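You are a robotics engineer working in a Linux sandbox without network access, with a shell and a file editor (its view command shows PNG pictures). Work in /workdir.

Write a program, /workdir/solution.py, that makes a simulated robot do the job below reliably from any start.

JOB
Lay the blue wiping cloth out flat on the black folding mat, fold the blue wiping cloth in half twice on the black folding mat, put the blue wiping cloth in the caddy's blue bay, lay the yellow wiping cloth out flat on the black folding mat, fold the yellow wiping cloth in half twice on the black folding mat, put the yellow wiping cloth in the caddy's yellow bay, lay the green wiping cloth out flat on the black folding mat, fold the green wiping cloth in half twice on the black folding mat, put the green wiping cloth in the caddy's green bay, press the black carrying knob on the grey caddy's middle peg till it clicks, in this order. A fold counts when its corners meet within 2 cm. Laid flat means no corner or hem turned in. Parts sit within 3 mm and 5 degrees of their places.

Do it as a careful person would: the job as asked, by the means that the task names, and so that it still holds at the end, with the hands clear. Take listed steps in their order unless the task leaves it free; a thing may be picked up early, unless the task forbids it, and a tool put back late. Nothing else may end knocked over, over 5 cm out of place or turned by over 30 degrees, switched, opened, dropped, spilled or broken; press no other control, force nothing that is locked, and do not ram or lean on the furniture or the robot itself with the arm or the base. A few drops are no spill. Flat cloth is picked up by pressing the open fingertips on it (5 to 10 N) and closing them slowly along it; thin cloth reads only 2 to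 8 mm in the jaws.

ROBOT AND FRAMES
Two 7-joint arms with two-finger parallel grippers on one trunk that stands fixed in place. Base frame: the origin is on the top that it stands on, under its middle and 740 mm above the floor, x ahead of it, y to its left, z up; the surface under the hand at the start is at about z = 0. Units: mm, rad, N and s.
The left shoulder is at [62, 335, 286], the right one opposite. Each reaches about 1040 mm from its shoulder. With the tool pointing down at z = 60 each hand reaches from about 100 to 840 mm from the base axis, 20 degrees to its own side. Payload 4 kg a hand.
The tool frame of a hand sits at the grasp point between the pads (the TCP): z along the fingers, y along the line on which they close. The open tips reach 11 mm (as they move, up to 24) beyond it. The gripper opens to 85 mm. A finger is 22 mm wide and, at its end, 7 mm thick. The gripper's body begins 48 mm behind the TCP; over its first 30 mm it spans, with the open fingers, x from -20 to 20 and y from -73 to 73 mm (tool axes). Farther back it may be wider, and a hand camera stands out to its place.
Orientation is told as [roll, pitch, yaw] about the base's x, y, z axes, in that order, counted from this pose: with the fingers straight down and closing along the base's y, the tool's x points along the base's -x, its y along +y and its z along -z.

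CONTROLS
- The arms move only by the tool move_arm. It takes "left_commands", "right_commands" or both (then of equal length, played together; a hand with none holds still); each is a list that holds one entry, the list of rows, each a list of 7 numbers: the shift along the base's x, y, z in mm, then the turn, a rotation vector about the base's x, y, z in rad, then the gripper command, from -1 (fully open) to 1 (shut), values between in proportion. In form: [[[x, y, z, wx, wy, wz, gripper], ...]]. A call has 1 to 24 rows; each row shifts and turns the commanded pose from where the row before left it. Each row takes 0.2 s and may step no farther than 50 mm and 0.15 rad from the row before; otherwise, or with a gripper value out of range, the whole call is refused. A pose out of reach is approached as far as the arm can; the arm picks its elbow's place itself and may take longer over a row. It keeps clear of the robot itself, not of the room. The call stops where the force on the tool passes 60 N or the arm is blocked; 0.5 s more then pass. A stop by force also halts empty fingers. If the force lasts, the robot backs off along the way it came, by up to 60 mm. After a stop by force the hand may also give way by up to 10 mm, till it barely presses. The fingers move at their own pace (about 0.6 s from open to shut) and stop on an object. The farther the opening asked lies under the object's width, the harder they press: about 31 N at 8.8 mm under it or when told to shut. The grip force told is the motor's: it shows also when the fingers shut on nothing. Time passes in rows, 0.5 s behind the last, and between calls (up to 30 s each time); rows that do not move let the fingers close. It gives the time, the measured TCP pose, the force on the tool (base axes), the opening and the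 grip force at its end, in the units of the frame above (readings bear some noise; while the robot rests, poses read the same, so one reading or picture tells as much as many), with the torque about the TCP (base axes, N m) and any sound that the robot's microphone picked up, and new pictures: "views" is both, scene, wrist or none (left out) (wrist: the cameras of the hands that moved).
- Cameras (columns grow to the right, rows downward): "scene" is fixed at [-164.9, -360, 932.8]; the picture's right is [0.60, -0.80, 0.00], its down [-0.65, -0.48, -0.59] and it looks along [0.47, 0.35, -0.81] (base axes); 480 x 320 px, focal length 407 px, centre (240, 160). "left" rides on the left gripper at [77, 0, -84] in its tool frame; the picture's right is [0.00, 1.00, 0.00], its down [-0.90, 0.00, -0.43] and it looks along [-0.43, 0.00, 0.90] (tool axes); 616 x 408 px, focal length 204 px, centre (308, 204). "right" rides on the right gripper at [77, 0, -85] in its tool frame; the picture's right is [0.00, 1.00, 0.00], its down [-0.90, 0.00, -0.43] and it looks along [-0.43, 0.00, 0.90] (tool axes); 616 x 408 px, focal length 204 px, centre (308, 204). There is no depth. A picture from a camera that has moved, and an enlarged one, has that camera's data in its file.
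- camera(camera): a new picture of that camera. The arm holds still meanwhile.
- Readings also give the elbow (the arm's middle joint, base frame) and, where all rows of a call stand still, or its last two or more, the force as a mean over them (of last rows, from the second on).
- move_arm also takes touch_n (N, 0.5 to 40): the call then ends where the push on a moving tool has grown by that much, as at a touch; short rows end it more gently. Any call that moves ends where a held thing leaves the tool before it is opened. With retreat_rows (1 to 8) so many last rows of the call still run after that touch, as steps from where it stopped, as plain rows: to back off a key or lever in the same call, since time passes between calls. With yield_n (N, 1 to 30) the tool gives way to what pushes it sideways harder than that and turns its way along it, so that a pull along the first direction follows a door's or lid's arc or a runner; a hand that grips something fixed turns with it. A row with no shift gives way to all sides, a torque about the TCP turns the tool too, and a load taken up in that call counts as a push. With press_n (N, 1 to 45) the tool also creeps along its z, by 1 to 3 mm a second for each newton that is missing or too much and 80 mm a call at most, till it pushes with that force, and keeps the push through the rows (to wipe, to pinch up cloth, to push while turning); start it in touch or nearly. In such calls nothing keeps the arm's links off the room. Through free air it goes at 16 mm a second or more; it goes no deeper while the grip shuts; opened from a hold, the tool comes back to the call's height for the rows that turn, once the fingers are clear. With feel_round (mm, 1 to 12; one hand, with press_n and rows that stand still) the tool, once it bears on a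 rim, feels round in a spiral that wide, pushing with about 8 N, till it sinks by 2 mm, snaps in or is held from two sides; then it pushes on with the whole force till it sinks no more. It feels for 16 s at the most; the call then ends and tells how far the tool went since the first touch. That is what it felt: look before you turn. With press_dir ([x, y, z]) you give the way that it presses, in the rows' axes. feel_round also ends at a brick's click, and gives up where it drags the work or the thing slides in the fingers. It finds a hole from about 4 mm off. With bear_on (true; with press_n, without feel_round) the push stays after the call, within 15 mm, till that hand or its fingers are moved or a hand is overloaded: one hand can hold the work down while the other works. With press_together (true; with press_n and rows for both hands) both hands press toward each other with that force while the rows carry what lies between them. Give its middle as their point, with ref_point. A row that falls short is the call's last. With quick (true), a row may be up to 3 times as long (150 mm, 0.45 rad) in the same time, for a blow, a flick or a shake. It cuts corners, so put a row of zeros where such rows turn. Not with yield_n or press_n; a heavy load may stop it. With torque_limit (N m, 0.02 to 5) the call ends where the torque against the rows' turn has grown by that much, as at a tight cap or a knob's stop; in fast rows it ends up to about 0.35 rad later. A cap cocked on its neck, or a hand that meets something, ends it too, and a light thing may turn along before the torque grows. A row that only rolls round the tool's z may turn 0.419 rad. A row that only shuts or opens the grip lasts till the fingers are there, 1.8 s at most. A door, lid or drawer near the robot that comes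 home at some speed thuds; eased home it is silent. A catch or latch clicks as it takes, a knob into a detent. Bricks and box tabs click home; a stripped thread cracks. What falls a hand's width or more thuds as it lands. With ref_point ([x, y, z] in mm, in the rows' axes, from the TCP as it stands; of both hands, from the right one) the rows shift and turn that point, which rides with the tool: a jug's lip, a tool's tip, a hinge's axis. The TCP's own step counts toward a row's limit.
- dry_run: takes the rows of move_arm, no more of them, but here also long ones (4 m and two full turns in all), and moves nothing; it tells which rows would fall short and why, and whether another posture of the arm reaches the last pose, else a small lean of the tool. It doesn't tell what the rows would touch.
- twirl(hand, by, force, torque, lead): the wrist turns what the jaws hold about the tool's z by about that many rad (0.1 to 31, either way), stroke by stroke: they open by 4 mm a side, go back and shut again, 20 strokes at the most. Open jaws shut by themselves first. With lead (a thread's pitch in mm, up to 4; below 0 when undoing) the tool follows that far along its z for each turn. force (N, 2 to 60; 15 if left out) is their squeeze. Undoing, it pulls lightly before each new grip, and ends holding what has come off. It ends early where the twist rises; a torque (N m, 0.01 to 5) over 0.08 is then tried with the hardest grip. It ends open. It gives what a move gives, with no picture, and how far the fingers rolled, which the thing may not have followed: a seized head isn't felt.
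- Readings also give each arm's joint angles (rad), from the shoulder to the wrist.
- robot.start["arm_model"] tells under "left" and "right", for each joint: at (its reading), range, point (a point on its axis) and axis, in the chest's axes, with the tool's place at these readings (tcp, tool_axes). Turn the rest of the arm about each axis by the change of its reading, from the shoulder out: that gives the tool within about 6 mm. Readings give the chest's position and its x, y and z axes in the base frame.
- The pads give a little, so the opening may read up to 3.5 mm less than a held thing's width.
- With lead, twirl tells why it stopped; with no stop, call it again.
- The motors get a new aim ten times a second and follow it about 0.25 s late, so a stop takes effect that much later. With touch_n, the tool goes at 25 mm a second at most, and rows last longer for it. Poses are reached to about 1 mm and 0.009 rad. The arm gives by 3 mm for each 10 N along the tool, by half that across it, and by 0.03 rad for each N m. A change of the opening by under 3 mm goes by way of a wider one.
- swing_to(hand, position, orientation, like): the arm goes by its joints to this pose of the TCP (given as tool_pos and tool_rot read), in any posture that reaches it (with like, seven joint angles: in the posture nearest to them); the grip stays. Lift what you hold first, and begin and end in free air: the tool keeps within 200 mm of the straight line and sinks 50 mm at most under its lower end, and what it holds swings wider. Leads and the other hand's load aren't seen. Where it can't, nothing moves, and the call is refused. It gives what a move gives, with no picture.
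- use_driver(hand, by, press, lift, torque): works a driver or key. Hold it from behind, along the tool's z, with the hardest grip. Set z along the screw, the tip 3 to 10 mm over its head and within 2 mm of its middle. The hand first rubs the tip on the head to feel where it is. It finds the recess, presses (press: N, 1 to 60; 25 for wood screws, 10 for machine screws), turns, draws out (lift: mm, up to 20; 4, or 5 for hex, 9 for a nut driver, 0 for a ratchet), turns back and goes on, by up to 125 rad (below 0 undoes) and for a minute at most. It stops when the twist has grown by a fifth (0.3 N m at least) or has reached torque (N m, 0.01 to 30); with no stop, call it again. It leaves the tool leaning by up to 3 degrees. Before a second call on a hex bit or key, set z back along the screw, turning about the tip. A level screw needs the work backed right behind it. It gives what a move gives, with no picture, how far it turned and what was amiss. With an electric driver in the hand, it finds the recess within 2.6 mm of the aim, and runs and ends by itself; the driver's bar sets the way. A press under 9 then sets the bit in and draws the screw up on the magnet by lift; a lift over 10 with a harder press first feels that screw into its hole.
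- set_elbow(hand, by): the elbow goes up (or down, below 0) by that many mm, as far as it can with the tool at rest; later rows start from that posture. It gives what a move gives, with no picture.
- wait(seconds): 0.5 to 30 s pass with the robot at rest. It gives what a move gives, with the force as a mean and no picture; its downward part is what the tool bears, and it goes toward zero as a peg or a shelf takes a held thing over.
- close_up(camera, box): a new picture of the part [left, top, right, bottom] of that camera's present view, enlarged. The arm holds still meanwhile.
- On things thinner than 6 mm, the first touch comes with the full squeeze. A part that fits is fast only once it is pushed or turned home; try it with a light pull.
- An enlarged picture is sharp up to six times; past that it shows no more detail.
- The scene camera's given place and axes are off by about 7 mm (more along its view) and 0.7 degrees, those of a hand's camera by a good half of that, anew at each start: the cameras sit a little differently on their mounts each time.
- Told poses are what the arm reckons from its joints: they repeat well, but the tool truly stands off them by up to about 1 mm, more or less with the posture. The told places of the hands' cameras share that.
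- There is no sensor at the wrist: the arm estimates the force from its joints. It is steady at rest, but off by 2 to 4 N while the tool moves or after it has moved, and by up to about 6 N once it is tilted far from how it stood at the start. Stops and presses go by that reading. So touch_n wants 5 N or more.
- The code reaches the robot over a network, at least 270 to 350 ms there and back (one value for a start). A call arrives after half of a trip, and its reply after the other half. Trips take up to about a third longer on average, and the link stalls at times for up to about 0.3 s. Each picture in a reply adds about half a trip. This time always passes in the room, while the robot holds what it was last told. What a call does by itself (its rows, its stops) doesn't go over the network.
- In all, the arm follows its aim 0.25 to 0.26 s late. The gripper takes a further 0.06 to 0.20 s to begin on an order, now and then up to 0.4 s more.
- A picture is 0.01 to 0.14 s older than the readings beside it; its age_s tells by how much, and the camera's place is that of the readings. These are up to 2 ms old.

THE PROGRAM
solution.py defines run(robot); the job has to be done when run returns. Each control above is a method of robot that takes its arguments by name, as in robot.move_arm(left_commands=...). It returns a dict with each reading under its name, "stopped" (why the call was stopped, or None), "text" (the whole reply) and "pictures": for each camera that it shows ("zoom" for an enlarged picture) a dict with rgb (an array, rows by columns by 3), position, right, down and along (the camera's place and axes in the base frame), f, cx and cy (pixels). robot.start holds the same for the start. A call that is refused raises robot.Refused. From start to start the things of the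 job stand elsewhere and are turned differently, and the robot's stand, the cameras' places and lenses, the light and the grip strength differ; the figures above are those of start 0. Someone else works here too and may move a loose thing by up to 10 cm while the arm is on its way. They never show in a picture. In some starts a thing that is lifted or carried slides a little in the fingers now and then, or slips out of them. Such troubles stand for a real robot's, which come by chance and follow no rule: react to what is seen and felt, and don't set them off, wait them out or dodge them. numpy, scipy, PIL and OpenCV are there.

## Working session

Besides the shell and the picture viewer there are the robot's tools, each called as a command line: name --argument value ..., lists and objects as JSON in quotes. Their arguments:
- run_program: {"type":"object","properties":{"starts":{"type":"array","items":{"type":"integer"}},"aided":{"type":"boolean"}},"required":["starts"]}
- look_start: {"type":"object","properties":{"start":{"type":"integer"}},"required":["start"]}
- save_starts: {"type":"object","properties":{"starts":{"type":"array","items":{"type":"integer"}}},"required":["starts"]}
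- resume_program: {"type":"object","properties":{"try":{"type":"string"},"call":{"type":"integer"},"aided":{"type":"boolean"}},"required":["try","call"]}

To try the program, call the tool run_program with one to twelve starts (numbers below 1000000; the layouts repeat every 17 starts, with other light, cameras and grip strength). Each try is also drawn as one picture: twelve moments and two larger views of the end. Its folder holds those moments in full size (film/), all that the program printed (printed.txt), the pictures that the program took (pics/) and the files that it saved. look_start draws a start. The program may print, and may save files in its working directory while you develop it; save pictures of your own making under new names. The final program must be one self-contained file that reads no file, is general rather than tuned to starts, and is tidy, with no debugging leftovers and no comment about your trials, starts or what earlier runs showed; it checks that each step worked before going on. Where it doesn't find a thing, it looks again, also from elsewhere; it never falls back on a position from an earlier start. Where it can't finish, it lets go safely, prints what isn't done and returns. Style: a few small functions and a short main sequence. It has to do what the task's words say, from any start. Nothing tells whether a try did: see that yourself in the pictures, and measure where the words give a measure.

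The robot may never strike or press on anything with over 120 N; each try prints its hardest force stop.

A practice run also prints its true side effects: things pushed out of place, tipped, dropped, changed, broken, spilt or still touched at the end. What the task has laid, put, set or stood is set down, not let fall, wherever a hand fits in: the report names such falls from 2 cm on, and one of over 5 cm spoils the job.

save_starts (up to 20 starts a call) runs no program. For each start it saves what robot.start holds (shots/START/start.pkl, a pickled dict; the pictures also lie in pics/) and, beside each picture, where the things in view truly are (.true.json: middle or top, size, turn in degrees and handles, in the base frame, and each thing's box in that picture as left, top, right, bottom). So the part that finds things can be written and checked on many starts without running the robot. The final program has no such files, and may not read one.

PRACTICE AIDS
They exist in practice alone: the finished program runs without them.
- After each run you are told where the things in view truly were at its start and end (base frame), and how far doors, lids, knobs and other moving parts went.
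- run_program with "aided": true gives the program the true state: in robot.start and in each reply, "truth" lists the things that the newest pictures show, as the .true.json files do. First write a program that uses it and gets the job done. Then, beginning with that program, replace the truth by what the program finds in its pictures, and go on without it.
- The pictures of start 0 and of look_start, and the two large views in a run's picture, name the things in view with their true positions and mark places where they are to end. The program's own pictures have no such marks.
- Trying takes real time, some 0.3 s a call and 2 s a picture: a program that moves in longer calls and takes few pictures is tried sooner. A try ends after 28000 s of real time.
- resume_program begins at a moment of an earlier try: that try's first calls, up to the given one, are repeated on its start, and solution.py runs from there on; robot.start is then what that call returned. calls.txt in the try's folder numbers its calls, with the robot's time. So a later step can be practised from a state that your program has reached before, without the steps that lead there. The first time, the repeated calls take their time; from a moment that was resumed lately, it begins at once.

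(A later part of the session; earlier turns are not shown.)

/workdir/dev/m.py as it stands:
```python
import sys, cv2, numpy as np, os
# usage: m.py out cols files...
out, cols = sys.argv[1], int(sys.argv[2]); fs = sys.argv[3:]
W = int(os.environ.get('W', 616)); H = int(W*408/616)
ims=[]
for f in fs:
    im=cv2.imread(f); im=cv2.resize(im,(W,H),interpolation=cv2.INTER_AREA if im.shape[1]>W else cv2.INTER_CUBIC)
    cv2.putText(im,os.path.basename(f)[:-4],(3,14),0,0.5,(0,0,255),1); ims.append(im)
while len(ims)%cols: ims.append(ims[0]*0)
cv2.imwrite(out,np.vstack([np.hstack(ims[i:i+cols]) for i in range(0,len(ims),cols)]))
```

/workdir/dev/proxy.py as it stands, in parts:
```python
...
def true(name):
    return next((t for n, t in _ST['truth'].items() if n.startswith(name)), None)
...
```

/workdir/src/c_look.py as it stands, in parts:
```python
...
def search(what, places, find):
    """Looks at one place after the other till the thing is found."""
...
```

```bash
cd /workdir; cat dev/proxy.py; cat dev/t35.py; python3 dev/t35.py 102; python3 dev/t10.py 102
```

```text
# ---- dev logging
import pickle as _pk, time as _tm, re as _re, traceback as _tb
_LOG = open('log.txt', 'w'); _REC = []; _ST = dict(n=0, tag='', name='blue', truth={}, t=0)
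def _f(v):
    if isinstance(v, (np.ndarray, list, tuple)) and len(v) and not isinstance(v[0], (str, dict)):
        try: return str(np.round(np.asarray(v, float), 2 if np.abs(v).max() < 8 else 0).tolist()).replace('.0,', ',').replace('.0]', ']').replace(' ', '')
        except Exception: return str(v)
    return f'{v:.2f}' if isinstance(v, (float, np.floating)) else str(v)
def dbg(*a): print('  ', *map(_f, a), file=_LOG, flush=True)
def tag(t, name=None):
    _ST['tag'] = t
    if name: _ST['name'] = name
def true(name):
    return next((t for n, t in _ST['truth'].items() if n.startswith(name)), None)
def tr(label):
    t = true(_ST['name'])
    if t and 'own_corners' in t:
        c = np.array(t['own_corners']); sp = max(np.linalg.norm(a - b) for a in c[:, :2] for b in c[:, :2])
        dbg('TRUTH', _ST['name'], label, c, 'open', t['lies_open'], 'top', int(t['top_z']), 'spread', int(sp), 'c', t['centre'], 't', int(_ST['t']))
    elif t: dbg('TRUTH', label, {k: v for k, v in t.items() if k not in ('box', 'size', 'name')})
class _Proxy:
    def __init__(s, robot):
        s.r = robot; s.start = robot.start; s.Refused = robot.Refused; s.t0 = _tm.time()
        _ST['truth'].update({t['name']: t for t in robot.start.get('truth') or []})
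    def __getattr__(s, name):
        def call(**kw):
            _ST['n'] += 1; n = _ST['n']
            try: r = getattr(s.r, name)(**kw)
            except s.r.Refused as e:
                print(f'#{n} {name} REFUSED', str(e)[:300], file=_LOG, flush=True); raise
            _ST['truth'].update({t['name']: t for t in r.get('truth') or []}); _ST['t'] = r.get('t', _ST['t'])
            r2 = dict(r); r2['pictures'] = {}
            for c, pic in (r.get('pictures') or {}).items():
                cv2.imwrite(f"c{n:03d}_{_ST['tag']}.jpg", pic['rgb'][:, :, ::-1], [1, 95]); r2['pictures'][c] = {k: v for k, v in pic.items() if k != 'rgb'}
            _REC.append((n, _ST['tag'], r2))
            hs = [h for h in ('left', 'right') if h + '_commands' in kw or kw.get('hand') == h]
            line = f"#{n} [{_tm.time() - s.t0:.0f}] t={_ST['t']} {name[:5]} {_ST['tag']} " + ' '.join(
                f"{h[0]}={_f(r[h + '_tool_pos'])} y{r[h + '_tool_rot'][2]:.1f} F{_f([int(x) for x in r[h + '_contact_force']])} o={r[h + '_opening']}/{r[h + '_finger_force']} e{_f(r[h + '_elbow'][:2])}" for h in hs)
            print(line, file=_LOG)
            for l in r['text'].split('\n'):
                if l.strip() and not _re.match(r'(left|right)_|t:|chest|taken|.*joints allow|.*has an f|stops so far|hardest press|.*changed by as much', l): print('   TEXT', l[:260], file=_LOG)
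            _LOG.flush()
            return r
        return call
_run = globals().get('_run', run)
def run(robot):
    global _RNG
    _RNG = np.random.default_rng(int(abs(sum(robot.start['left_tool_pos']) * 10 + sum(robot.start['right_tool_pos']) * 1000)))
    try: _run(_Proxy(robot))
    except TimeoutError: pass
    except Exception:
        dbg('EXC', _tb.format_exc()); print(_tb.format_exc()[-400:])
    finally: _pk.dump(_REC, open('log.pkl', 'wb'))
import glob,sys,numpy as np
for pat in sys.argv[1:]:
 for d in sorted(glob.glob(f'runs/{pat}*')):
    st=0
    for l in open(d+'/log.txt'):
        w=l.split() or ['']
        if l[0]=='#': n=w[0]
        if 'TRUTH' in l and ' folded ' in l:
            c=np.array(eval(w[3]),float)
            if np.ptp(c[:,1])>150: top=c[:,1]<c[:,1].mean()
            else: c0=c
        if 'ACT stow' in l: st=1; out=''
        if st and w[0] in('GRIP','CLAMP'): out+=f' {w[0][0].lower()}{w[1][:3]}'
        if st and w[0]=='CORNER': out+=' N'+str(np.int32(np.array(eval(w[1]))-eval(w[2])))
        if st and 'TRUTH' in l and w[2] in('grip','corner','clamp'):
            c=np.array(eval(w[3]),float); m=c-c0; r=m[top].mean(0)-m[~top].mean(0); b=m[~top].mean(0)
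            out+=f' B({b[0]:.0f},{b[1]:.0f}) r({r[0]:.0f},{r[1]:.0f})'
            if w[2]=='clamp':
                st=0
                if np.hypot(*r[:2])>3.5: print(d[-2:],w[1][0],n,out)
51 y #422  g1.9 B(0,0) r(2,-4) N[ 6 11] B(12,-6) r(8,-2) c2.4 B(9,4) r(8,-3)
51 g #534  g2.4 B(0,-0) r(2,-2) N[11 -2] B(32,9) r(2,-0) c2.7 B(42,13) r(2,-8)
52 b #165  g1.6 B(0,0) r(2,-1) N[16  2] B(16,-2) r(10,2) c2.4 B(18,0) r(10,2)
52 g #500  g1.6 B(2,-2) r(0,-2) N[24 -8] B(24,-4) r(8,2) c2.4 B(28,-0) r(8,2)
53 y #440  g1.6 B(-2,4) r(0,-2) N[-4 16] B(0,-4) r(12,-0) c2.5 B(-2,-4) r(10,0)
54 b #141  g1.6 B(0,1) r(1,-2) N[ 2 10] B(4,-5) r(10,0) c2.3 B(8,5) r(9,-0)
54 y #240  g2.0 B(2,0) r(0,-2) N[9 1] B(12,-6) r(8,-0) c2.3 B(10,-4) r(8,-1)
55 b #198  g1.5 B(0,-0) r(4,-2) N[7 4] B(8,-2) r(22,0) c2.2 B(6,3) r(22,-2)
55 g #465  g2.2 B(-2,1) r(-1,-0) N[7 3] B(23,-0) r(-2,0) c2.2 B(25,8) r(-4,0)
58 y #244  g1.5 B(0,1) r(-0,-1) N[-3  3] B(4,-4) r(-2,0) c2.7 B(7,0) r(-4,-1)
58 g #368  g1.5 B(-0,3) r(2,-3) N[ 6 10] B(8,-2) r(18,5) c2.4 B(10,5) r(14,2)
59 y #352  g1.9 B(0,0) r(0,-0) N[1 9] B(12,-7) r(4,1) c2.5 B(15,-4) r(4,2)
60 b #202  g1.9 B(-4,6) r(-1,-2) N[-5 16] B(-1,2) r(6,-1) c2.6 B(-1,8) r(5,-2)
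60 g #482  g1.9 B(0,1) r(2,-4) N[ 6 11] B(12,-2) r(10,0) c2.6 B(14,8) r(8,-1)
65 b #149  g1.9 B(-0,-6) r(-0,-2) N[6 3] B(20,-8) r(-0,-0) c2.3 B(25,1) r(-4,-0)
65 y #260  g1.5 B(0,-2) r(2,-4) N[ 5 13] B(8,-7) r(8,-2) c2.3 B(6,1) r(8,-4)
65 g #384  g1.9 B(0,0) r(0,-4) N[16 -3] B(19,-3) r(-1,-3) c2.7 B(23,2) r(-2,-3)
51 #270 b f1=6 g1.9 c1.9 ov[-2,6] [130,126] 0.97 #313 f2=6(-4,0) st[3,4] | y g1.9 c2.7 c=8 u=11 l=8 BAY 8/9 op0.26 z16 st[4,14] [126,128] 0.95 [0,2] st[4,14]
51 #369 y f1=9 g1.9 c1.9 ov[5,13] [130,133] 0.94 #410 f2=13(4,2) st[5,12] | y g1.9 c2.4 c=16 u=20 l=16 BAY 15/17 op0.28 z21 st[20,11] [140,135] 0.94 [-9,3] st[20,11]
51 #470 g f1=9 g1.9 c1.9 ov[3,8] [128,124] 0.97 #511 f2=10(-2,-3) st[2,5] | x g0.0 !s did not get the fold #523 f2=9(-2,-3) st[3,5] | x g2.4 c2.7 c=26 u=55 l=45 BAY 45/45 op0.26 z43 st[5,5] [131,135] 0.90 [0,8] st[5,5]
52 #109 b f1=7 g2.0 c2.0 ov[3,11] [130,127] 0.97 #153 f2=10(-4,-2) st[4,10] | y g1.6 c2.4 c=8 u=33 l=11 BAY 10/11 op0.28 z21 st[7,7] [125,133] 0.96 [-2,6] st[7,7]
52 #218 y f1=21 g2.0 c2.0 ov[-2,2] [133,139] 0.89 #259 f2=49(22,14) !yellow cloth is uneven
52 #338 y f1=29 g2.0 c2.0 ov[2,7] [132,131] 0.96 #379 f2=29(-10,4) st[4,4] | y g2.0 c2.4 c=27 u=28 l=21 BAY 8/8 op0.26 z14 st[8,4] [131,130] 0.95 [-3,1] st[8,4]
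52 #447 g f1=11 g2.0 c2.0 ov[1,4] [130,126] 0.95 #488 f2=14(7,-2) st[8,11] | x g1.6 c2.4 c=18 u=24 l=21 BAY 20/21 op0.27 z26 st[12,10] [134,125] 0.92 [-4,3] st[12,10]
53 #113 b f1=8 g1.9 c1.9 ov[2,5] [130,127] 0.97 #156 f2=18(-4,-8) st[5,8] | y g1.6 c2.5 c=19 u=34 l=26 BAY 12/16 op0.27 z18 st[9,5] [130,132] 0.96 [-5,-5] st[9,5]
53 #249 y f1=9 g1.9 c1.9 ov[2,8] [130,128] 0.97 #290 f2=14(1,-0) st[8,5] | y g1.9 c2.8 c=13 u=36 l=15 BAY 8/15 op0.25 z29 st[14,26] [125,133] 0.92 [0,-6] st[14,26] ! lie folded in its bay
53 #377 y f1=18 g1.9 c1.9 ov[-1,1] [129,133] 0.95 #418 f2=17(0,-4) st[7,3] | y g0.0 !s did not get the fold #429 f2=17(1,-4) st[11,5] | y g1.6 c2.5 c=21 u=42 l=22 BAY 19/22 op0.27 z23 st[27,15] [137,137] 0.89 [-2,1] st[27,15] ! lie folded in its bay
54 #86 b f1=5 g2.0 c2.0 ov[0,3] [130,128] 0.97 #129 f2=11(4,-2) st[5,8] | y g1.6 c2.3 c=18 u=31 l=20 BAY 18/20 op0.27 z23 st[12,15] [133,135] 0.91 [-5,0] st[12,15]
54 #183 y f1=8 g2.0 c2.0 ov[0,5] [130,127] 0.97 #228 f2=10(-2,-2) st[4,5] | y g2.0 c2.3 c=13 u=24 l=12 BAY 10/12 op0.27 z28 st[8,4] [130,130] 0.95 [-4,5] st[8,4]
54 #387 g f1=11 g2.0 c2.0 ov[0,5] [130,126] 0.97 #447 f2=20(4,0) st[8,4] | x g2.0 c2.9 c=22 u=44 l=21 BAY 10/21 op0.26 z25 st[26,7] [137,131] 0.88 [7,3] ! lie folded in its bay
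55 #142 b f1=7 g1.9 c1.9 ov[1,4] [131,126] 0.95 #186 f2=5(0,-0) st[4,4] | y g1.5 c2.2 c=25 u=43 l=24 BAY 24/24 op0.28 z25 st[4,21] [126,143] 0.91 [-2,1] st[4,21]
55 #286 y f1=9 g1.9 c1.9 ov[-1,5] [131,129] 0.96 #327 f2=6(-4,0) st[3,4] | y g2.2 c2.2 c=8 u=20 l=14 BAY 12/13 op0.28 z20 st[8,16] [129,130] 0.95 [-2,-3] st[8,16]
55 #402 g f1=5 g1.9 c1.9 ov[2,7] [127,126] 0.96 #443 f2=5(0,2) st[4,4] | x g0.0 !s did not get the fold #454 f2=6(1,2) st[3,4] | x g2.2 c2.2 c=7 u=16 l=6 BAY 5/6 op0.27 z18 st[3,4] [128,125] 0.95 [3,-3] st[3,4]
56 #434 b f1=29 g1.6 c2.0 ov[1,16] !lue cloth went too far
57 #69 b f1=22 g1.6 c2.4 ov[-1,11] [129,129] 0.92 #112 f2=20(4,6) st[11,4] | y g1.9 c2.4 c=20 u=43 l=16 BAY 15/16 op0.25 z30 st[5,4] [126,126] 0.93 [2,-1] st[5,4]
58 #70 b f1=12 g2.1 c2.1 ov[3,8] [129,127] 0.94 #113 f2=11(2,4) st[10,8] | y g2.1 c2.7 c=12 u=20 l=10 BAY 8/10 op0.26 z26 st[13,6] [133,137] 0.95 [-6,-9] st[13,6]
58 #191 y f1=13 g2.1 c2.1 ov[1,2] [129,127] 0.96 #233 f2=10(-0,-3) st[4,4] | y g1.5 c2.7 c=13 u=16 l=11 BAY 9/11 op0.26 z16 st[8,8] [129,128] 0.96 [-4,4] st[8,8]
58 #305 g f1=10 g2.1 c2.1 ov[1,4] [127,125] 0.97 #346 f2=12(2,1) st[3,4] | x g0.0 !s did not get the fold #357 f2=11(2,1) st[0,5] | x g1.5 c2.4 c=19 u=30 l=19 BAY 18/19 op0.27 z22 st[11,9] [135,127] 0.94 [-2,-6] st[11,9]
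59 #151 b f1=22 g1.9 c1.9 ov[-7,-3] [132,130] 0.94 #194 f2=10(-8,-3) st[4,4] | y g1.9 c2.8 c=12 u=30 l=12 BAY 12/12 op0.27 z14 st[5,3] [127,132] 0.94 [-2,-8] st[5,3]
59 #300 y f1=6 g1.9 c1.9 ov[0,1] [129,128] 0.96 #341 f2=14(2,-5) st[4,11] | y g1.9 c2.5 c=13 u=24 l=15 BAY 10/15 op0.26 z24 st[17,3] [133,131] 0.93 [-7,-7] st[17,3]
59 #412 g f1=9 g1.9 c2.5 ov[1,4] [127,126] 0.96 #453 f2=7(-1,2) st[0,6] | x g1.6 c2.5 c=7 u=14 l=8 BAY 8/8 op0.27 z15 st[11,9] [125,129] 0.95 [-5,-5] st[11,9]
60 #137 b f1=9 g1.9 c1.9 ov[-1,0] [130,128] 0.95 #180 f2=13(0,-6) st[5,6] | y g0.0 !s did not get the fold #191 f2=13(0,-6) st[4,5] | y g1.9 c2.6 c=16 u=34 l=14 BAY 10/14 op0.27 z22 st[14,4] [133,132] 0.92 [-4,3] st[14,4]
60 #263 y f1=9 g1.9 c1.9 ov[1,6] [131,127] 0.96 #304 f2=6(1,-3) st[4,4] | y g1.3 !was stopped on the way #317 f2=6(0,-3) st[4,4] | y g2.6 c2.6 c=9 u=27 l=8 BAY 8/8 op0.27 z17 st[15,17] [128,130] 0.94 [0,-2] st[15,17]
60 #430 g f1=7 g2.6 c1.9 ov[1,5] [128,125] 0.96 #471 f2=12(4,-2) st[4,8] | x g1.9 c2.6 c=16 u=28 l=15 BAY 14/15 op0.27 z21 st[9,21] [132,130] 0.92 [-1,-3] st[9,21]
61 #384 b f1=14 g2.0 c2.0 ov[-2,6] [131,127] 0.96 #427 f2=8(-6,-3) st[3,5] | y g1.5 c2.7 c=11 u=16 l=27 BAY 26/27 op0.26 z22 st[5,27] [130,132] 0.92 [-5,-7] st[5,27] ! lie folded in its bay
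65 #94 b f1=8 g1.9 c1.9 ov[2,6] [129,129] 0.96 #137 f2=10(-2,2) st[4,3] | y g1.9 c2.3 c=13 u=30 l=9 BAY 8/9 op0.26 z13 st[4,4] [124,127] 0.97 [-4,-3] st[4,4]
65 #207 y f1=29 g1.9 c1.9 ov[8,13] [128,132] 0.95 #248 f2=17(4,-0) st[6,10] | y g1.5 c2.3 c=21 u=26 l=22 BAY 16/22 op0.27 z21 st[20,9] [136,132] 0.95 [-8,4] st[20,9]
65 #332 g f1=7 g1.9 c1.9 ov[-3,7] [129,128] 0.96 #373 f2=9(-5,2) st[3,0] | x g1.9 c2.7 c=10 u=14 l=9 BAY 8/9 op0.28 z16 st[0,5] [127,125] 0.96 [-4,-2] st[0,5]
```

```bash
cd /workdir; sed -n 95,270p runs/102_start56/log.txt | cut -c1-215 | grep -v -E "TRUTH|swing|close" | head -130
```

```text
#69 [284] t=204.2 move_  l=[576,8,223] y1.6 F[0,0,0] o=3.2/8.7 e[342,211] r=[575,-180,224] y1.6 F[0,0,0] o=2.4/12.8 e[277,-217]
#70 [300] t=208.8 move_  l=[259,8,35] y1.6 F[1,2,0] o=3.2/9.2 e[232,149] r=[260,-179,34] y1.6 F[0,1,-1] o=2.4/12.1 e[211,-192]
#71 [305] t=211.5 move_  l=[260,8,133] y1.6 F[-1,2,0] o=44.0/0.0 e[195,217] r=[260,-179,134] y1.6 F[-1,1,-1] o=44.0/0.0 e[100,-267]
#72 [306] t=213.1 move_ blue_see l=[261,138,134] y1.6 F[0,0,-1] o=44.0/0.1 e[154,294]
#73 [308] t=214.5 move_ blue_see l=[420,200,224] y2.0 F[0,1,0] o=44.0/0.1 e[175,318]
#74 [309] t=216.1 move_ blue_see r=[360,-69,330] y1.6 F[-1,0,-1] o=44.0/0.0 e[109,-249]
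   PAIR 0.07 0.68 [249,-166] [294,-39] 134.46 129
   ACT lift
#76 [311] t=218.4 move_  r=[249,-166,114] y1.6 F[0,0,0] o=44.0/0.1 e[113,-248]
#78 [317] t=227.4 move_  l=[294,-38,115] y-2.8 F[0,0,0] o=44.0/0.0 e[221,177]
#79 [320] t=229.8 move_  l=[293,-40,27] y-2.8 F[0,2,0] o=44.0/0.1 e[252,127] r=[248,-166,28] y1.6 F[0,0,0] o=44.0/0.1 e[211,-181]
#80 [330] t=232.8 move_  l=[294,-42,28] y-2.8 F[-2,1,7] o=2.0/41.5 e[250,125] r=[249,-165,26] y1.6 F[-1,2,5] o=2.8/41.9 e[214,-180]
   PINCHED [2,2.8] [42,42]
#81 [347] t=236.8 move_  l=[299,-16,305] y-1.9 F[0,0,0] o=2.0/41.9 e[141,244] r=[300,-154,306] y1.6 F[0,1,-1] o=2.8/41.1 e[63,-338]
#82 [354] t=238.7 move_  l=[300,-5,306] y-1.9 F[0,-2,1] o=2.0/41.5 e[135,253] r=[299,-166,307] y1.6 F[0,3,0] o=2.4/42.1 e[59,-349]
   SPAN 154.64 [1,0]
#83 [375] t=244.1 move_  l=[300,-5,306] y-1.9 F[0,0,0] o=2.0/41.8 e[135,250] r=[300,-166,308] y1.6 F[0,2,-1] o=2.4/41.4 e[60,-346]
#84 [384] t=247.1 move_  l=[144,-8,224] y-1.9 F[1,2,0] o=2.0/41.6 e[102,255] r=[144,-164,224] y1.6 F[0,1,0] o=2.4/42.2 e[47,-413]
#85 [400] t=252.0 move_  l=[461,-8,34] y-1.9 F[0,0,0] o=2.0/41.6 e[313,152] r=[460,-163,34] y1.6 F[-1,1,-1] o=2.4/42.1 e[285,-173]
#86 [405] t=255.3 move_  l=[460,-8,133] y-1.9 F[0,1,0] o=44.0/0.0 e[279,183] r=[460,-163,134] y1.6 F[0,0,-1] o=44.4/0.0 e[225,-197]
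#87 [406] t=256.7 move_ blue_see l=[460,122,134] y-1.9 F[0,0,0] o=44.0/0.0 e[263,259]
#88 [407] t=257.9 move_ blue_see l=[420,199,224] y-1.7 F[0,2,0] o=44.0/0.0 e[170,309]
#89 [408] t=259.3 move_ blue_see r=[359,-69,330] y1.6 F[0,0,-1] o=44.4/0.2 e[109,-251]
   PAIR 0.09 1.23 [473,-6] [320,-5] 153.37 154
   ACT lift
#92 [412] t=266.9 move_  r=[320,-4,115] y-2.5 F[0,0,-1] o=44.4/0.0 e[216,-194]
#94 [416] t=275.1 move_  l=[473,-6,116] y-2.9 F[0,0,0] o=44.0/0.0 e[255,134]
#95 [419] t=277.5 move_  l=[473,-5,28] y-2.9 F[0,2,0] o=44.0/0.0 e[286,109] r=[319,-6,28] y-2.5 F[-1,0,-1] o=44.4/0.1 e[253,-145]
#96 [428] t=280.5 move_  l=[473,-6,26] y-2.9 F[-2,2,7] o=1.6/41.7 e[288,110] r=[321,-4,28] y-2.5 F[0,0,8] o=7.2/5.6 e[251,-144]
   THICK [1.6,7.2] [42,6]
#97 [436] t=283.3 move_  l=[473,-6,26] y-2.9 F[1,2,4] o=1.6/41.8 e[289,110] r=[321,-4,28] y-2.5 F[1,0,4] o=6.8/4.0 e[256,-147]
   PINCHED [1.6,6.8] [42,4]
#98 [451] t=288.2 move_  l=[418,-9,306] y-1.6 F[0,0,0] o=1.6/41.7 e[159,161] r=[417,-164,306] y-1.0 F[-1,1,-1] o=2.4/35.6 e[159,-327]
#99 [455] t=290.2 move_  l=[418,4,307] y-1.6 F[0,0,0] o=1.6/41.8 e[154,172] r=[418,-177,307] y-1.0 F[0,2,-1] o=2.4/35.5 e[153,-331]
   SPAN 174.80 [-1,-0]
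#100 [470] t=295.0 move_  l=[418,4,307] y-1.6 F[0,-1,0] o=1.6/42.2 e[155,168] r=[418,-177,306] y-1.0 F[0,3,-1] o=2.4/35.5 e[158,-331]
#101 [478] t=298.0 move_  l=[575,2,224] y-1.6 F[0,1,1] o=1.6/42.0 e[287,121] r=[575,-174,224] y-1.0 F[0,1,0] o=2.4/35.8 e[310,-314]
#102 [494] t=303.4 move_  l=[260,1,33] y-1.6 F[0,1,0] o=1.6/42.0 e[131,81] r=[260,-173,34] y-1.0 F[0,0,0] o=2.4/36.1 e[239,-227]
#103 [498] t=305.9 move_  l=[260,2,134] y-1.6 F[0,1,-1] o=43.6/0.1 e[89,148] r=[260,-173,134] y-1.0 F[0,0,-2] o=44.8/0.1 e[139,-313]
#104 [501] t=307.5 move_ blue_see l=[261,132,133] y-1.6 F[1,0,0] o=43.6/0.1 e[96,228]
#105 [502] t=308.9 move_ blue_see l=[420,200,225] y-1.1 F[0,1,0] o=43.6/0.1 e[144,221]
#106 [502] t=310.6 move_ blue_see r=[370,-101,330] y-1.0 F[0,1,-3] o=44.8/0.1 e[144,-313]
   PAIR 0.17 0.61 [445,-28] [265,-18] 180.56 179
   ACT lift
#109 [508] t=319.4 move_  r=[444,-28,114] y3.1 F[-1,0,-1] o=44.8/0.0 e[252,-172]
#111 [512] t=328.4 move_  l=[265,-19,114] y2.6 F[0,2,0] o=43.6/0.0 e[220,192]
#112 [514] t=330.0 move_  l=[265,-17,27] y2.6 F[0,1,1] o=43.6/0.0 e[247,137] r=[446,-28,27] y3.1 F[0,0,-1] o=44.8/0.1 e[290,-143]
#113 [520] t=333.0 move_  l=[265,-18,27] y2.7 F[0,2,7] o=2.4/6.6 e[246,137] r=[446,-28,27] y3.1 F[0,-1,7] o=2.8/10.9 e[290,-143]
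   PINCHED [2.4,2.8] [7,11]
#114 [524] t=334.7 move_  l=[266,-18,116] y2.7 F[0,0,1] o=0.8/0.1 e[214,195] r=[446,-28,115] y3.1 F[1,1,1] o=2.4/9.5 e[251,-174]
   TEXT stopped in row 5 (left hand): the held thing left the tool; the commanded pose is now the measured one
   LOST [0.8,2.4] [0,10]
#115 [532] t=338.5 move_  l=[369,-80,47] y1.6 F[-1,2,0] o=0.8/0.1 e[334,159] r=[546,-90,44] y1.6 F[-5,1,-1] o=2.8/11.2 e[312,-129]
   FAILED a hand lost its hold or was stopped on the way
#116 [535] t=341.9 move_  l=[370,-81,149] y1.6 F[1,1,0] o=43.6/0.2 e[271,172] r=[552,-92,150] y1.6 F[-1,0,-1] o=44.4/0.1 e[274,-148]
#117 [536] t=343.2 move_ blue_see l=[369,49,150] y1.6 F[0,2,0] o=43.6/0.1 e[244,260]
#119 [538] t=346.6 move_ blue_see r=[360,-69,330] y1.6 F[0,0,-1] o=44.4/0.0 e[105,-248]
   PAIR 0.24 0.46 [367,-33] [312,-150] 129.81 129
   ACT lift
#121 [539] t=348.8 move_  r=[313,-151,114] y1.2 F[0,0,-1] o=44.4/0.0 e[134,-194]
#123 [545] t=359.9 move_  l=[366,-32,115] y-1.9 F[0,1,0] o=43.6/0.1 e[220,151]
#124 [547] t=361.4 move_  l=[368,-32,27] y-1.9 F[0,0,1] o=43.6/0.0 e[252,113] r=[312,-150,27] y1.2 F[0,0,0] o=44.4/0.6 e[213,-152]
#125 [554] t=364.4 move_  l=[369,-36,27] y-1.9 F[0,0,7] o=2.4/6.6 e[252,112] r=[315,-149,28] y1.2 F[2,1,6] o=2.4/8.9 e[212,-151]
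   PINCHED [2.4,2.4] [7,9]
#126 [560] t=366.2 move_  l=[369,-32,121] y-1.9 F[1,0,3] o=0.8/0.0 e[215,154] r=[310,-152,118] y1.2 F[0,0,-1] o=2.4/8.1 e[127,-197]
   TEXT stopped in row 5 (left hand): the held thing left the tool; the commanded pose is now the measured one
   LOST [0.8,2.4] [0,8]
#127 [567] t=369.3 move_  l=[487,-25,46] y-1.6 F[0,0,0] o=0.8/0.0 e[296,115] r=[429,-145,48] y1.6 F[0,0,-1] o=2.4/8.3 e[252,-154]
   FAILED a hand lost its hold or was stopped on the way
#128 [571] t=371.9 move_  l=[489,-26,150] y-1.6 F[0,1,0] o=44.0/0.0 e[268,146] r=[431,-146,150] y1.6 F[0,1,-2] o=44.4/0.0 e[192,-189]
#129 [571] t=373.4 move_ blue_see l=[489,104,148] y-1.6 F[0,0,-1] o=44.0/0.0 e[258,215]
#130 [572] t=375.4 move_ blue_see l=[421,200,224] y-1.4 F[0,0,0] o=44.0/0.1 e[161,283]
#131 [573] t=376.8 move_ blue_see r=[360,-69,331] y1.6 F[-1,0,-1] o=44.4/0.0 e[103,-247]
   ACT draw
#134 [577] t=384.0 move_  r=[359,-160,114] y-3.1 F[0,0,-1] o=44.4/0.1 e[222,-294]
#135 [580] t=385.6 move_  r=[359,-161,28] y-3.1 F[0,0,1] o=44.4/0.4 e[288,-250]
#136 [588] t=388.6 move_  r=[358,-160,29] y-3.1 F[0,0,7] o=1.6/34.4 e[285,-248]
   PINCHED [1.6] [34]
#137 [597] t=391.8 move_  r=[479,-207,357] y-3.1 F[-5,6,-34] o=1.6/34.0 e[195,-324]
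   LOST [1.6] [34]
   FAILED a hand lost its hold or was stopped on the way
#138 [602] t=394.4 move_  r=[483,-209,109] y-3.1 F[0,0,-1] o=1.6/33.6 e[281,-310]
#139 [609] t=397.8 move_  r=[483,-209,43] y-3.1 F[0,0,0] o=1.6/33.3 e[327,-299]
#140 [614] t=400.4 move_  r=[483,-209,144] y-3.1 F[0,0,-1] o=44.4/0.0 e[265,-318]
#141 [615] t=402.0 move_ blue_see r=[343,-87,330] y-3.1 F[0,0,-1] o=44.4/0.0 e[127,-309]
   ACT draw
#144 [619] t=410.2 move_  r=[450,-165,115] y-1.5 F[0,1,0] o=44.4/0.1 e[264,-280]
#145 [622] t=411.8 move_  r=[450,-165,28] y-1.5 F[0,0,2] o=44.8/0.4 e[319,-257]
#146 [633] t=414.8 move_  r=[448,-165,29] y-1.5 F[-2,1,8] o=3.2/41.7 e[319,-259]
   PINCHED [3.2] [42]
#147 [647] t=417.8 move_  r=[481,-208,351] y-1.4 F[-4,5,-34] o=1.6/41.5 e[200,-322]
   LOST [1.6] [42]
   FAILED a hand lost its hold or was stopped on the way
#148 [653] t=420.4 move_  r=[484,-210,113] y-1.4 F[0,0,0] o=1.6/42.3 e[277,-303]
#149 [663] t=423.9 move_  r=[484,-210,44] y-1.4 F[0,1,0] o=1.6/41.5 e[324,-295]
#150 [667] t=426.5 move_  r=[485,-210,144] y-1.4 F[0,0,-1] o=44.0/0.1 e[265,-314]
#151 [668] t=428.3 move_ blue_see r=[363,-103,330] y-1.4 F[0,0,-2] o=44.0/0.1 e[134,-309]
#153 [670] t=431.0 move_ blue_see r=[480,-214,330] y-1.4 F[0,0,-1] o=44.0/0.0 e[189,-324]
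   ACT draw
#156 [675] t=440.4 move_  r=[508,-271,114] y2.7 F[0,2,-2] o=44.0/0.1 e[288,-335]
#157 [677] t=442.0 move_  r=[507,-272,26] y2.7 F[0,0,0] o=44.0/0.0 e[342,-325]
#158 [685] t=445.0 move_  r=[509,-271,26] y2.7 F[0,1,6] o=3.2/9.7 e[343,-326]
   PINCHED [3.2] [10]
#159 [694] t=448.0 move_  r=[481,-211,370] y3.1 F[0,1,-6] o=2.0/4.6 e[188,-325]
#160 [696] t=449.2 move_  r=[486,-212,333] y3.1 F[0,0,0] o=2.0/4.5 e[196,-325]
#161 [705] t=454.8 move_  r=[264,10,31] y3.1 F[0,0,0] o=2.0/4.8 e[237,-138]
#162 [709] t=457.4 move_  r=[265,9,132] y3.1 F[0,0,-2] o=44.4/0.1 e[202,-205]
#163 [709] t=458.8 move_ blue_see r=[343,-85,330] y3.1 F[0,0,-2] o=44.4/0.0 e[128,-308]
   PAIR 0.12 1.49 [272,-135] [419,-144] 147.76 154
   ACT lift
#166 [713] t=464.9 move_  r=[272,-135,114] y-1.9 F[-1,0,-2] o=44.4/0.0 e[191,-291]
#168 [718] t=474.1 move_  l=[419,-146,114] y2.9 F[0,1,0] o=44.0/0.1 e[237,68]
#169 [719] t=475.7 move_  l=[419,-144,27] y2.9 F[0,1,1] o=44.0/0.0 e[253,45] r=[272,-135,28] y-1.9 F[0,0,-1] o=44.4/0.1 e[254,-215]
#170 [725] t=478.7 move_  l=[420,-146,27] y2.9 F[-1,1,6] o=2.0/41.8 e[255,46] r=[272,-135,27] y-1.9 F[0,0,7] o=2.0/41.8 e[251,-211]
   PINCHED [2,2] [42,42]
#171 [730] t=480.6 move_  l=[400,-112,46] y2.9 F[-1,5,-15] o=2.0/41.9 e[259,45] r=[272,-137,139] y-1.9 F[0,0,-2] o=2.0/41.8 e[166,-305]
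   TEXT stopped in row 6 (left hand): the arm was blocked; the commanded pose is now the measured one
   FAILED a move was stopped: stopped in row 6 (left hand): the arm was blocked; the commanded pose is now the measured one
#172 [733] t=481.8 move_  r=[271,-137,93] y-1.9 F[0,0,0] o=2.0/41.5 e[207,-278]
#173 [740] t=484.6 move_  r=[272,-137,44] y-1.9 F[0,0,0] o=2.0/40.7 e[243,-233]
#174 [743] t=487.6 move_  l=[401,-114,146] y2.9 F[0,1,-1] o=44.0/0.0 e[241,70] r=[272,-137,144] y-1.9 F[0,0,-2] o=44.0/0.1 e[160,-308]
#175 [744] t=489.2 move_ blue_see l=[399,19,146] y2.9 F[0,1,0] o=44.0/0.0 e[230,146]
#176 [745] t=491.4 move_ blue_see l=[420,198,223] y-3.0 F[0,1,0] o=44.0/0.0 e[161,272]
#177 [746] t=493.0 move_ blue_see r=[355,-102,331] y-1.9 F[-1,0,-1] o=44.0/0.0 e[137,-321]
   PAIR 0.04 0.74 [383,-26] [232,-37] 150.69 179
   ACT lift
#180 [753] t=504.7 move_  r=[233,-37,114] y1.4 F[0,0,0] o=44.0/0.1 e[96,-170]
#181 [753] t=506.4 move_  l=[383,224,174] y-2.9 F[0,1,0] o=44.0/0.0 e[154,279]
#182 [755] t=508.6 move_  l=[383,-26,114] y-2.9 F[0,1,1] o=44.0/0.2 e[202,131]
#183 [757] t=510.3 move_  l=[383,-26,28] y-2.9 F[0,1,1] o=44.0/0.0 e[236,96] r=[231,-36,28] y1.3 F[0,1,0] o=44.0/0.0 e[140,-102]
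```

```bash
cd /workdir; W=260 python3 dev/m.py v/a.png 6 $(ls runs/102_start56/c*blue_see.jpg | head -26 | tail -24)
```

```text
(no output)
```

View /workdir/v/a.png

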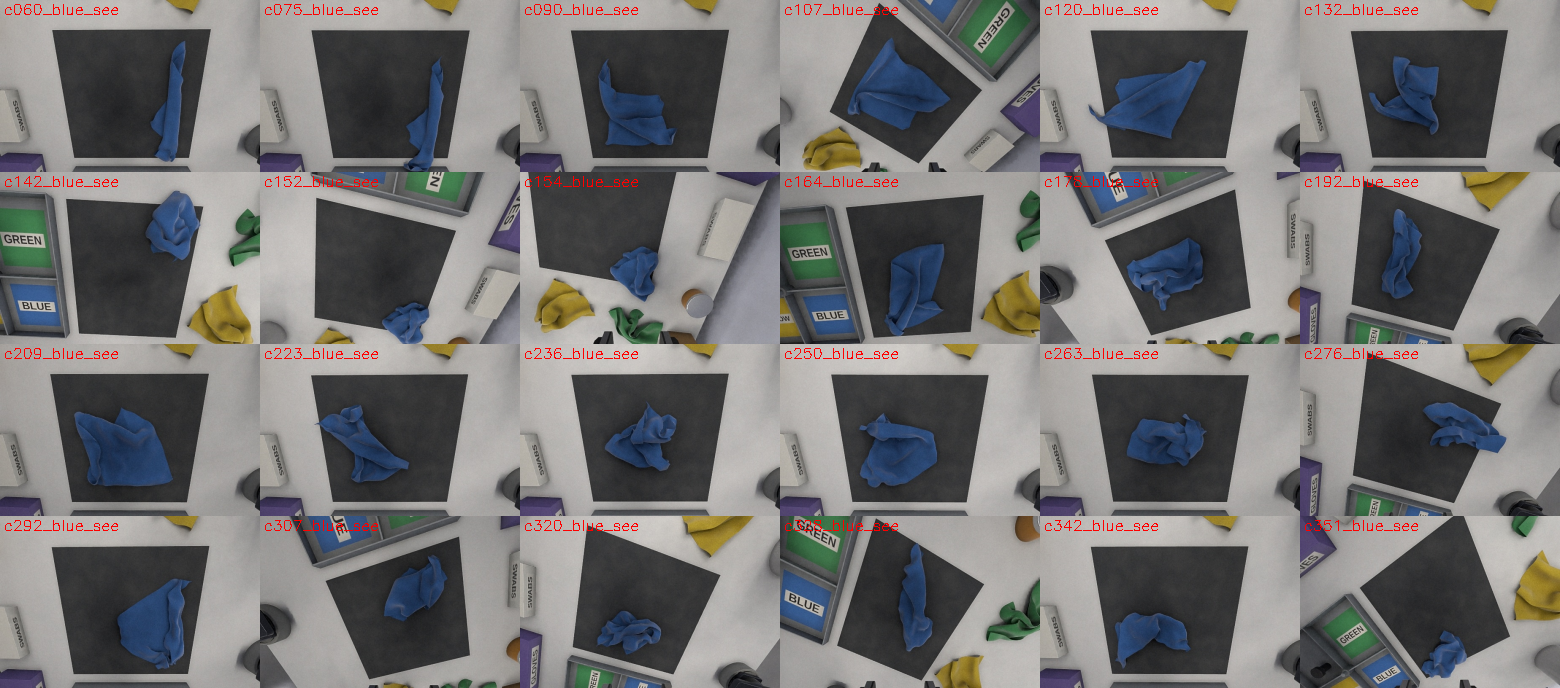

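```bash
cd /workdir; cat > dev/t36.py <<'E'
import glob,sys,re
for pat in sys.argv[1:]:
 for d in sorted(glob.glob(f'runs/{pat}*')):
    try: L=open(d+'/log.txt').read().split('\n')
    except: continue
    out=[];n=0;last=''
    for l in L:
        if l.startswith('#'): last=l
        if 'ACT lift' in l or 'ACT draw' in l: out.append('.' if 'lift' in l else 'd')
        if 'ACT fold' in l: out.append('|')
        if ('LOST' in l or 'FAILED a move was' in l) and out and out[-1] in '.d':
            f=min(int(float(x)) for x in re.findall(r'F\[[^,]*,[^,]*,([^\]]*)\]',last))
            out[-1]=('L' if out[-1]=='.' else 'D')+(str(f) if f<-5 else '')
    s=''.join(out)
    if re.search(r'-|[LD][.d]?[LD]',s): print(d[5:],s)
E
python3 dev/t36.py 07 08 09 10; sed -n 270,560p runs/102_start56/log.txt | grep -B2 -E "LOST" | grep -E "^#" | cut -c1-170
```

```text
084_start1 .LL-6LLDLLL-14D-12
084_start11 LL..|d.Ld...|d.|
084_start12 LLdd.....LLLLd.|d.....
088_start0 LLL......|
089_start11 L...|d...Ld.LddddLLLLLLLLLDDLL
089_start3 L.L.L|.....|d.|
091_start36 ..........L.L...L..
091_start42 ..|dLLLLLLLL...|dd.|d..
102_start56 .....LLD-34D-34dL-15L-17.LLL-45LL-16L-36LLDLdd...|Ld....
102_start57 ..|dLLd.d...L...............
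#217 [909] t=605.8 move_  l=[279,-28,169] y-1.5 F[0,1,-1] o=0.0/30.4 e[129,174] r=[365,-161,154] y2.8 F[0,0,-2] o=2.4/8.4 e[189,-299]
#230 [977] t=634.4 move_  l=[326,-48,120] y-3.1 F[0,1,0] o=0.0/33.4 e[235,172] r=[438,-165,120] y1.7 F[-1,0,-2] o=6.8/32.5 e[237,-244]
#242 [1077] t=661.5 move_  l=[299,-21,301] y-1.9 F[1,0,-9] o=1.6/9.0 e[94,209] r=[298,-151,288] y1.6 F[3,9,-45] o=1.2/41.3 e[69,-328]
#257 [1152] t=692.0 move_  l=[308,-74,125] y-1.6 F[0,0,2] o=0.0/0.0 e[129,98] r=[419,-147,123] y2.3 F[0,0,0] o=3.2/42.4 e[254,-294]
#270 [1238] t=723.6 move_  l=[446,-38,270] y-2.5 F[0,0,0] o=0.0/0.1 e[229,182] r=[341,-135,244] y1.5 F[-1,3,-16] o=2.0/41.8 e[120,-293]
#284 [1344] t=762.7 move_  l=[412,3,286] y1.6 F[-7,-12,-36] o=2.4/41.8 e[264,269] r=[414,-178,293] y1.6 F[-6,6,-25] o=1.6/41.6 e[150,-307]
#299 [1442] t=806.4 move_  l=[330,-1,272] y-1.8 F[0,0,-3] o=2.4/7.8 e[164,245] r=[335,-176,271] y-1.9 F[-1,0,-2] o=0.0/34.2 e[99,-342]
#314 [1516] t=858.8 move_  l=[464,23,205] y-1.9 F[0,1,2] o=2.8/7.9 e[215,173] r=[345,-80,202] y1.5 F[0,0,-1] o=0.0/33.9 e[138,-238]
#325 [1574] t=885.4 move_  r=[461,-173,365] y-2.6 F[1,0,-3] o=0.0/26.6 e[166,-297]
#336 [1634] t=912.7 move_  l=[374,-22,286] y-2.1 F[-1,0,1] o=2.0/41.4 e[204,233] r=[324,-160,286] y1.4 F[0,0,-2] o=0.0/33.7 e[77,-318]
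```

```bash
cd /workdir; W=250 python3 dev/m.py v/a.png 7 $(ls runs/102_start57/c*yellow_see.jpg | tail -35)
```

```text
(no output)
```

View /workdir/v/a.png

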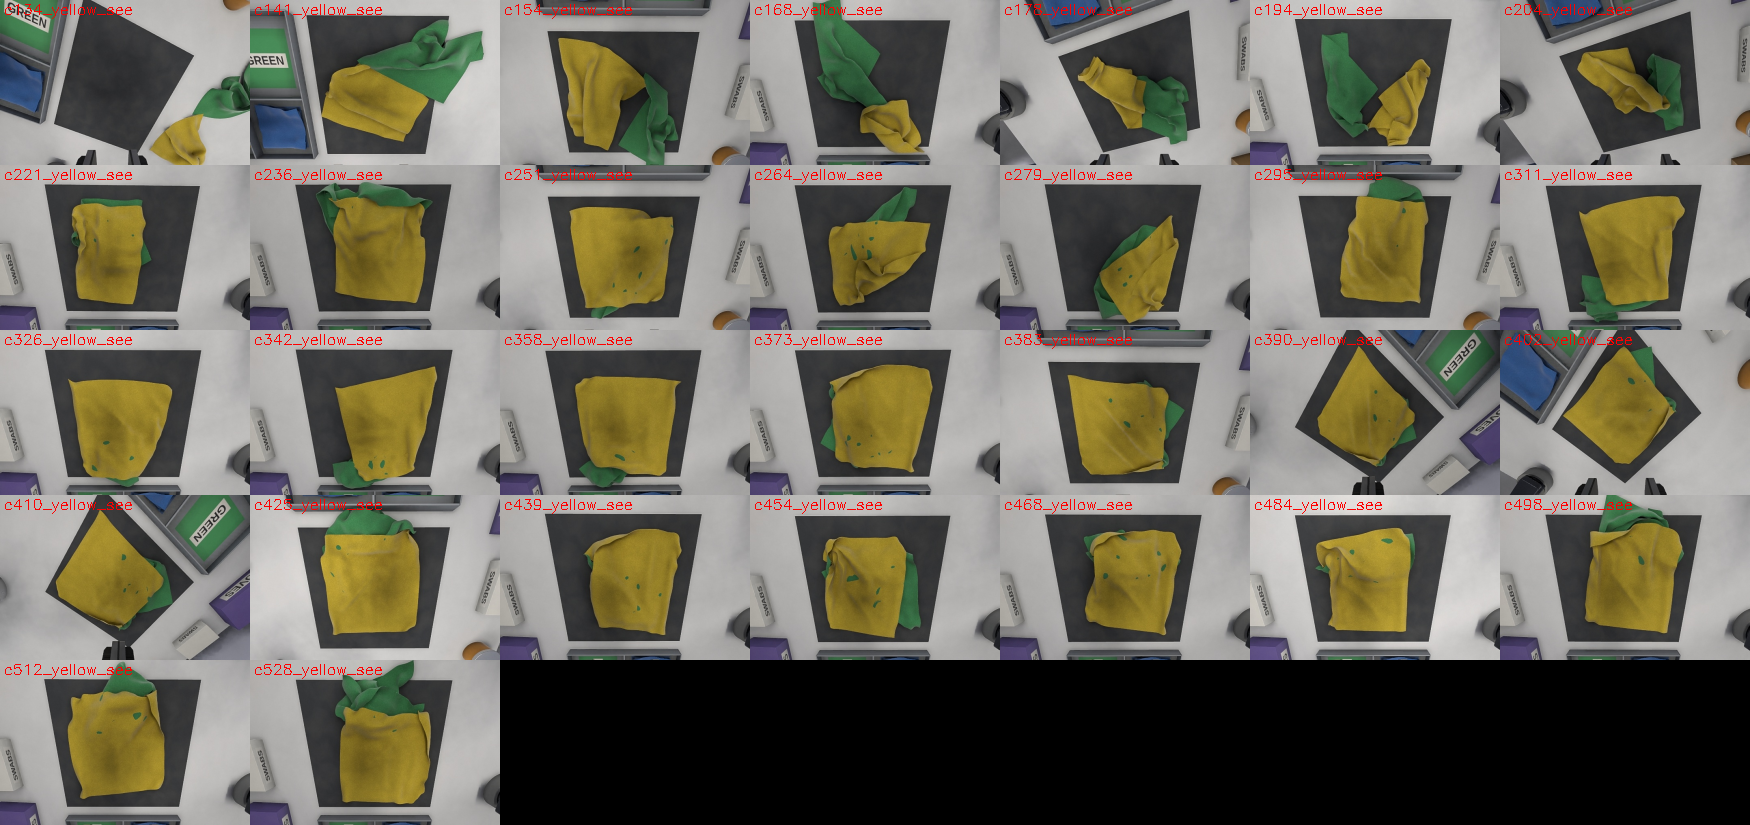

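```bash
cd /workdir; cat dev/lib.py; ls shots | head -30; python3 - <<'E'
import json,glob
for s in range(17):
    T={}
    for f in glob.glob(f'shots/{s}/pics/*.true.json'):
        d=json.load(open(f))
        for t in (d if isinstance(d,list) else d.get('things',d)): T[t['name']]=t
    print(s,[(n[:9],[int(v) for v in t['centre'][:2]]) for n,t in T.items() if 'centre' in t and t['centre'][1]<-230])
E
grep -E "TRUTH blue see|ACT|SQUARE" runs/102_start61/log.txt | sed -n 12,70p | cut -c1-150 | grep -v SQUARE | sed -E 's/TRUTH blue see//; s/spread.*//'
```

```text
import glob,sys,pickle,numpy as np,cv2,re
src=''.join(open(f).read() for f in sorted(glob.glob('/workdir/src/[a-z]_*.py')))
exec(src)
def dbg(*a): pass
def tag(*a): pass
def tr(*a): pass
def pics(pattern,tagre):
    for d in sorted(glob.glob('/workdir/runs/'+pattern+'*')):
        try: rec=pickle.load(open(d+'/log.pkl','rb'))
        except Exception: continue
        T={}
        for n,t,r in rec:
            T.update({x['name']:x for x in r.get('truth') or []})
            if r['pictures'] and re.search(tagre,t):
                p=dict(r['pictures']['zoom']); im=cv2.imread(f'{d}/c{n:03d}_{t}.jpg')
                if im is None: continue
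                p['rgb']=im[:,:,::-1]
                for k in ('position','right','down','along'): p[k]=np.array(p[k],float)
                yield d.split('/')[-1],n,t,p,dict(T),r
def corners_of(T,colour): return np.array(next(v for k,v in T.items() if k.startswith(colour))['own_corners'],float)
def sheet(ims,cols,name='v/a.png'):
    h,w=ims[0].shape[:2]; ims=list(ims)+[np.zeros_like(ims[0])]*(-len(ims)%cols)
    cv2.imwrite('/workdir/'+name,np.vstack([np.hstack(ims[i:i+cols]) for i in range(0,len(ims),cols)]))
def proj(p,P):
    r=P-p['position']; return np.c_[r@p['right'],r@p['down']]/(r@p['along'])[:,None]*p['f']+(p['cx'],p['cy'])
0
1
10
11
12
13
14
15
16
2
3
4
5
6
7
8
9
0 [('yellow wi', [267, -376]), ('green wip', [505, -386]), ('hand past', [670, -260]), ('hairnet b', [670, -460])]
1 [('yellow wi', [267, -334]), ('green wip', [524, -372]), ('hand past', [670, -260]), ('hairnet b', [670, -460])]
2 [('yellow wi', [206, -341]), ('green wip', [438, -369]), ('hairnet b', [620, -460]), ('hand past', [620, -260])]
3 [('yellow wi', [280, -384]), ('green wip', [486, -381]), ('hand past', [670, -260]), ('hairnet b', [670, -460])]
4 [('yellow wi', [217, -337]), ('green wip', [513, -357]), ('hairnet b', [670, -460]), ('hand past', [670, -260])]
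5 [('yellow wi', [246, -372]), ('green wip', [506, -396]), ('hand past', [670, -260])]
6 [('yellow wi', [275, -389]), ('green wip', [492, -421]), ('hand past', [670, -260]), ('hairnet b', [670, -460])]
7 [('yellow wi', [242, -366]), ('green wip', [507, -389]), ('hand past', [670, -260])]
8 [('yellow wi', [262, -342]), ('green wip', [489, -428]), ('hand past', [670, -260]), ('hairnet b', [670, -460])]
9 [('yellow wi', [266, -385]), ('green wip', [461, -359]), ('hand past', [670, -260]), ('hairnet b', [670, -460])]
10 [('yellow wi', [254, -357]), ('green wip', [505, -365]), ('hand past', [670, -260])]
11 [('yellow wi', [272, -370]), ('green wip', [501, -436]), ('hairnet b', [670, -460]), ('hand past', [670, -260])]
12 [('yellow wi', [283, -373]), ('green wip', [507, -407]), ('hairnet b', [670, -460]), ('hand past', [670, -260])]
13 [('yellow wi', [261, -361]), ('green wip', [476, -349]), ('hairnet b', [670, -460]), ('hand past', [670, -260])]
14 [('yellow wi', [195, -398]), ('green wip', [449, -397]), ('hairnet b', [620, -460]), ('hand past', [620, -260])]
15 [('yellow wi', [276, -395]), ('green wip', [484, -408]), ('hairnet b', [670, -460]), ('hand past', [670, -260])]
16 [('yellow wi', [256, -346]), ('green wip', [494, -443]), ('hairnet b', [670, -460]), ('hand past', [670, -260])]
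    [[473,38,3],[464,-190,12],[243,-208,13],[227,31,3]] open 0.98 top 14 
   ACT top 3 14 1
    [[473,37,3],[462,-190,15],[243,-208,13],[227,31,3]] open 0.97 top 15 
   ACT smooth 1
    [[473,37,3],[461,-189,13],[241,-208,10],[231,33,3]] open 0.96 top 13 
   ACT lift
    [[481,-210,3],[261,-189,13],[246,36,11],[478,36,3]] open 0.98 top 16 
   ACT top 2 12 1
    [[481,-210,3],[262,-189,13],[246,36,11],[478,36,3]] open 0.97 top 16 
   ACT smooth 0
    [[480,-215,3],[253,-189,13],[247,38,11],[490,32,3]] open 0.99 top 13 
   ACT lift
    [[480,-206,3],[259,-186,14],[245,41,10],[480,40,3]] open 0.98 top 15 
   ACT smooth 0
    [[479,-215,3],[254,-189,12],[247,40,10],[491,30,3]] open 1.00 top 12 
   ACT top 2 11 1
    [[479,-215,3],[256,-188,13],[247,39,10],[491,30,3]] open 0.98 top 13 
   ACT smooth 0
    [[479,-213,3],[252,-190,12],[245,36,12],[483,33,3]] open 0.98 top 14 
   ACT under 2 11 1
    [[471,-221,3],[249,-195,11],[234,28,11],[477,25,3]] open 1.00 top 13 
   ACT smooth 0
    [[476,-212,3],[252,-190,11],[235,33,11],[479,35,3]] open 1.00 top 12 
   ACT lift
    [[247,-233,3],[249,-7,11],[469,29,14],[479,-211,3]] open 0.97 top 15 
   ACT top 1 16 1
    [[247,-233,3],[245,-3,12],[469,29,14],[480,-211,3]] open 0.96 top 15 
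   ACT smooth 1
    [[242,-212,3],[257,19,12],[484,36,13],[487,-207,3]] open 0.98 top 14 
   ACT under 1 12 0
    [[236,-205,3],[253,21,12],[480,42,11],[480,-202,3]] open 0.99 top 13 
   ACT smooth 1
    [[235,-205,3],[254,23,12],[482,41,11],[481,-205,3]] open 0.99 top 12 
   ACT under 1 11 0
    [[228,-197,3],[249,28,11],[474,47,11],[473,-197,3]] open 0.98 top 12 
   ACT smooth 1
    [[233,-202,3],[255,22,11],[480,42,11],[479,-205,3]] open 0.99 top 12 
   ACT top 1 14 0
    [[233,-202,3],[253,25,12],[480,42,11],[479,-205,3]] open 0.99 top 12 
```

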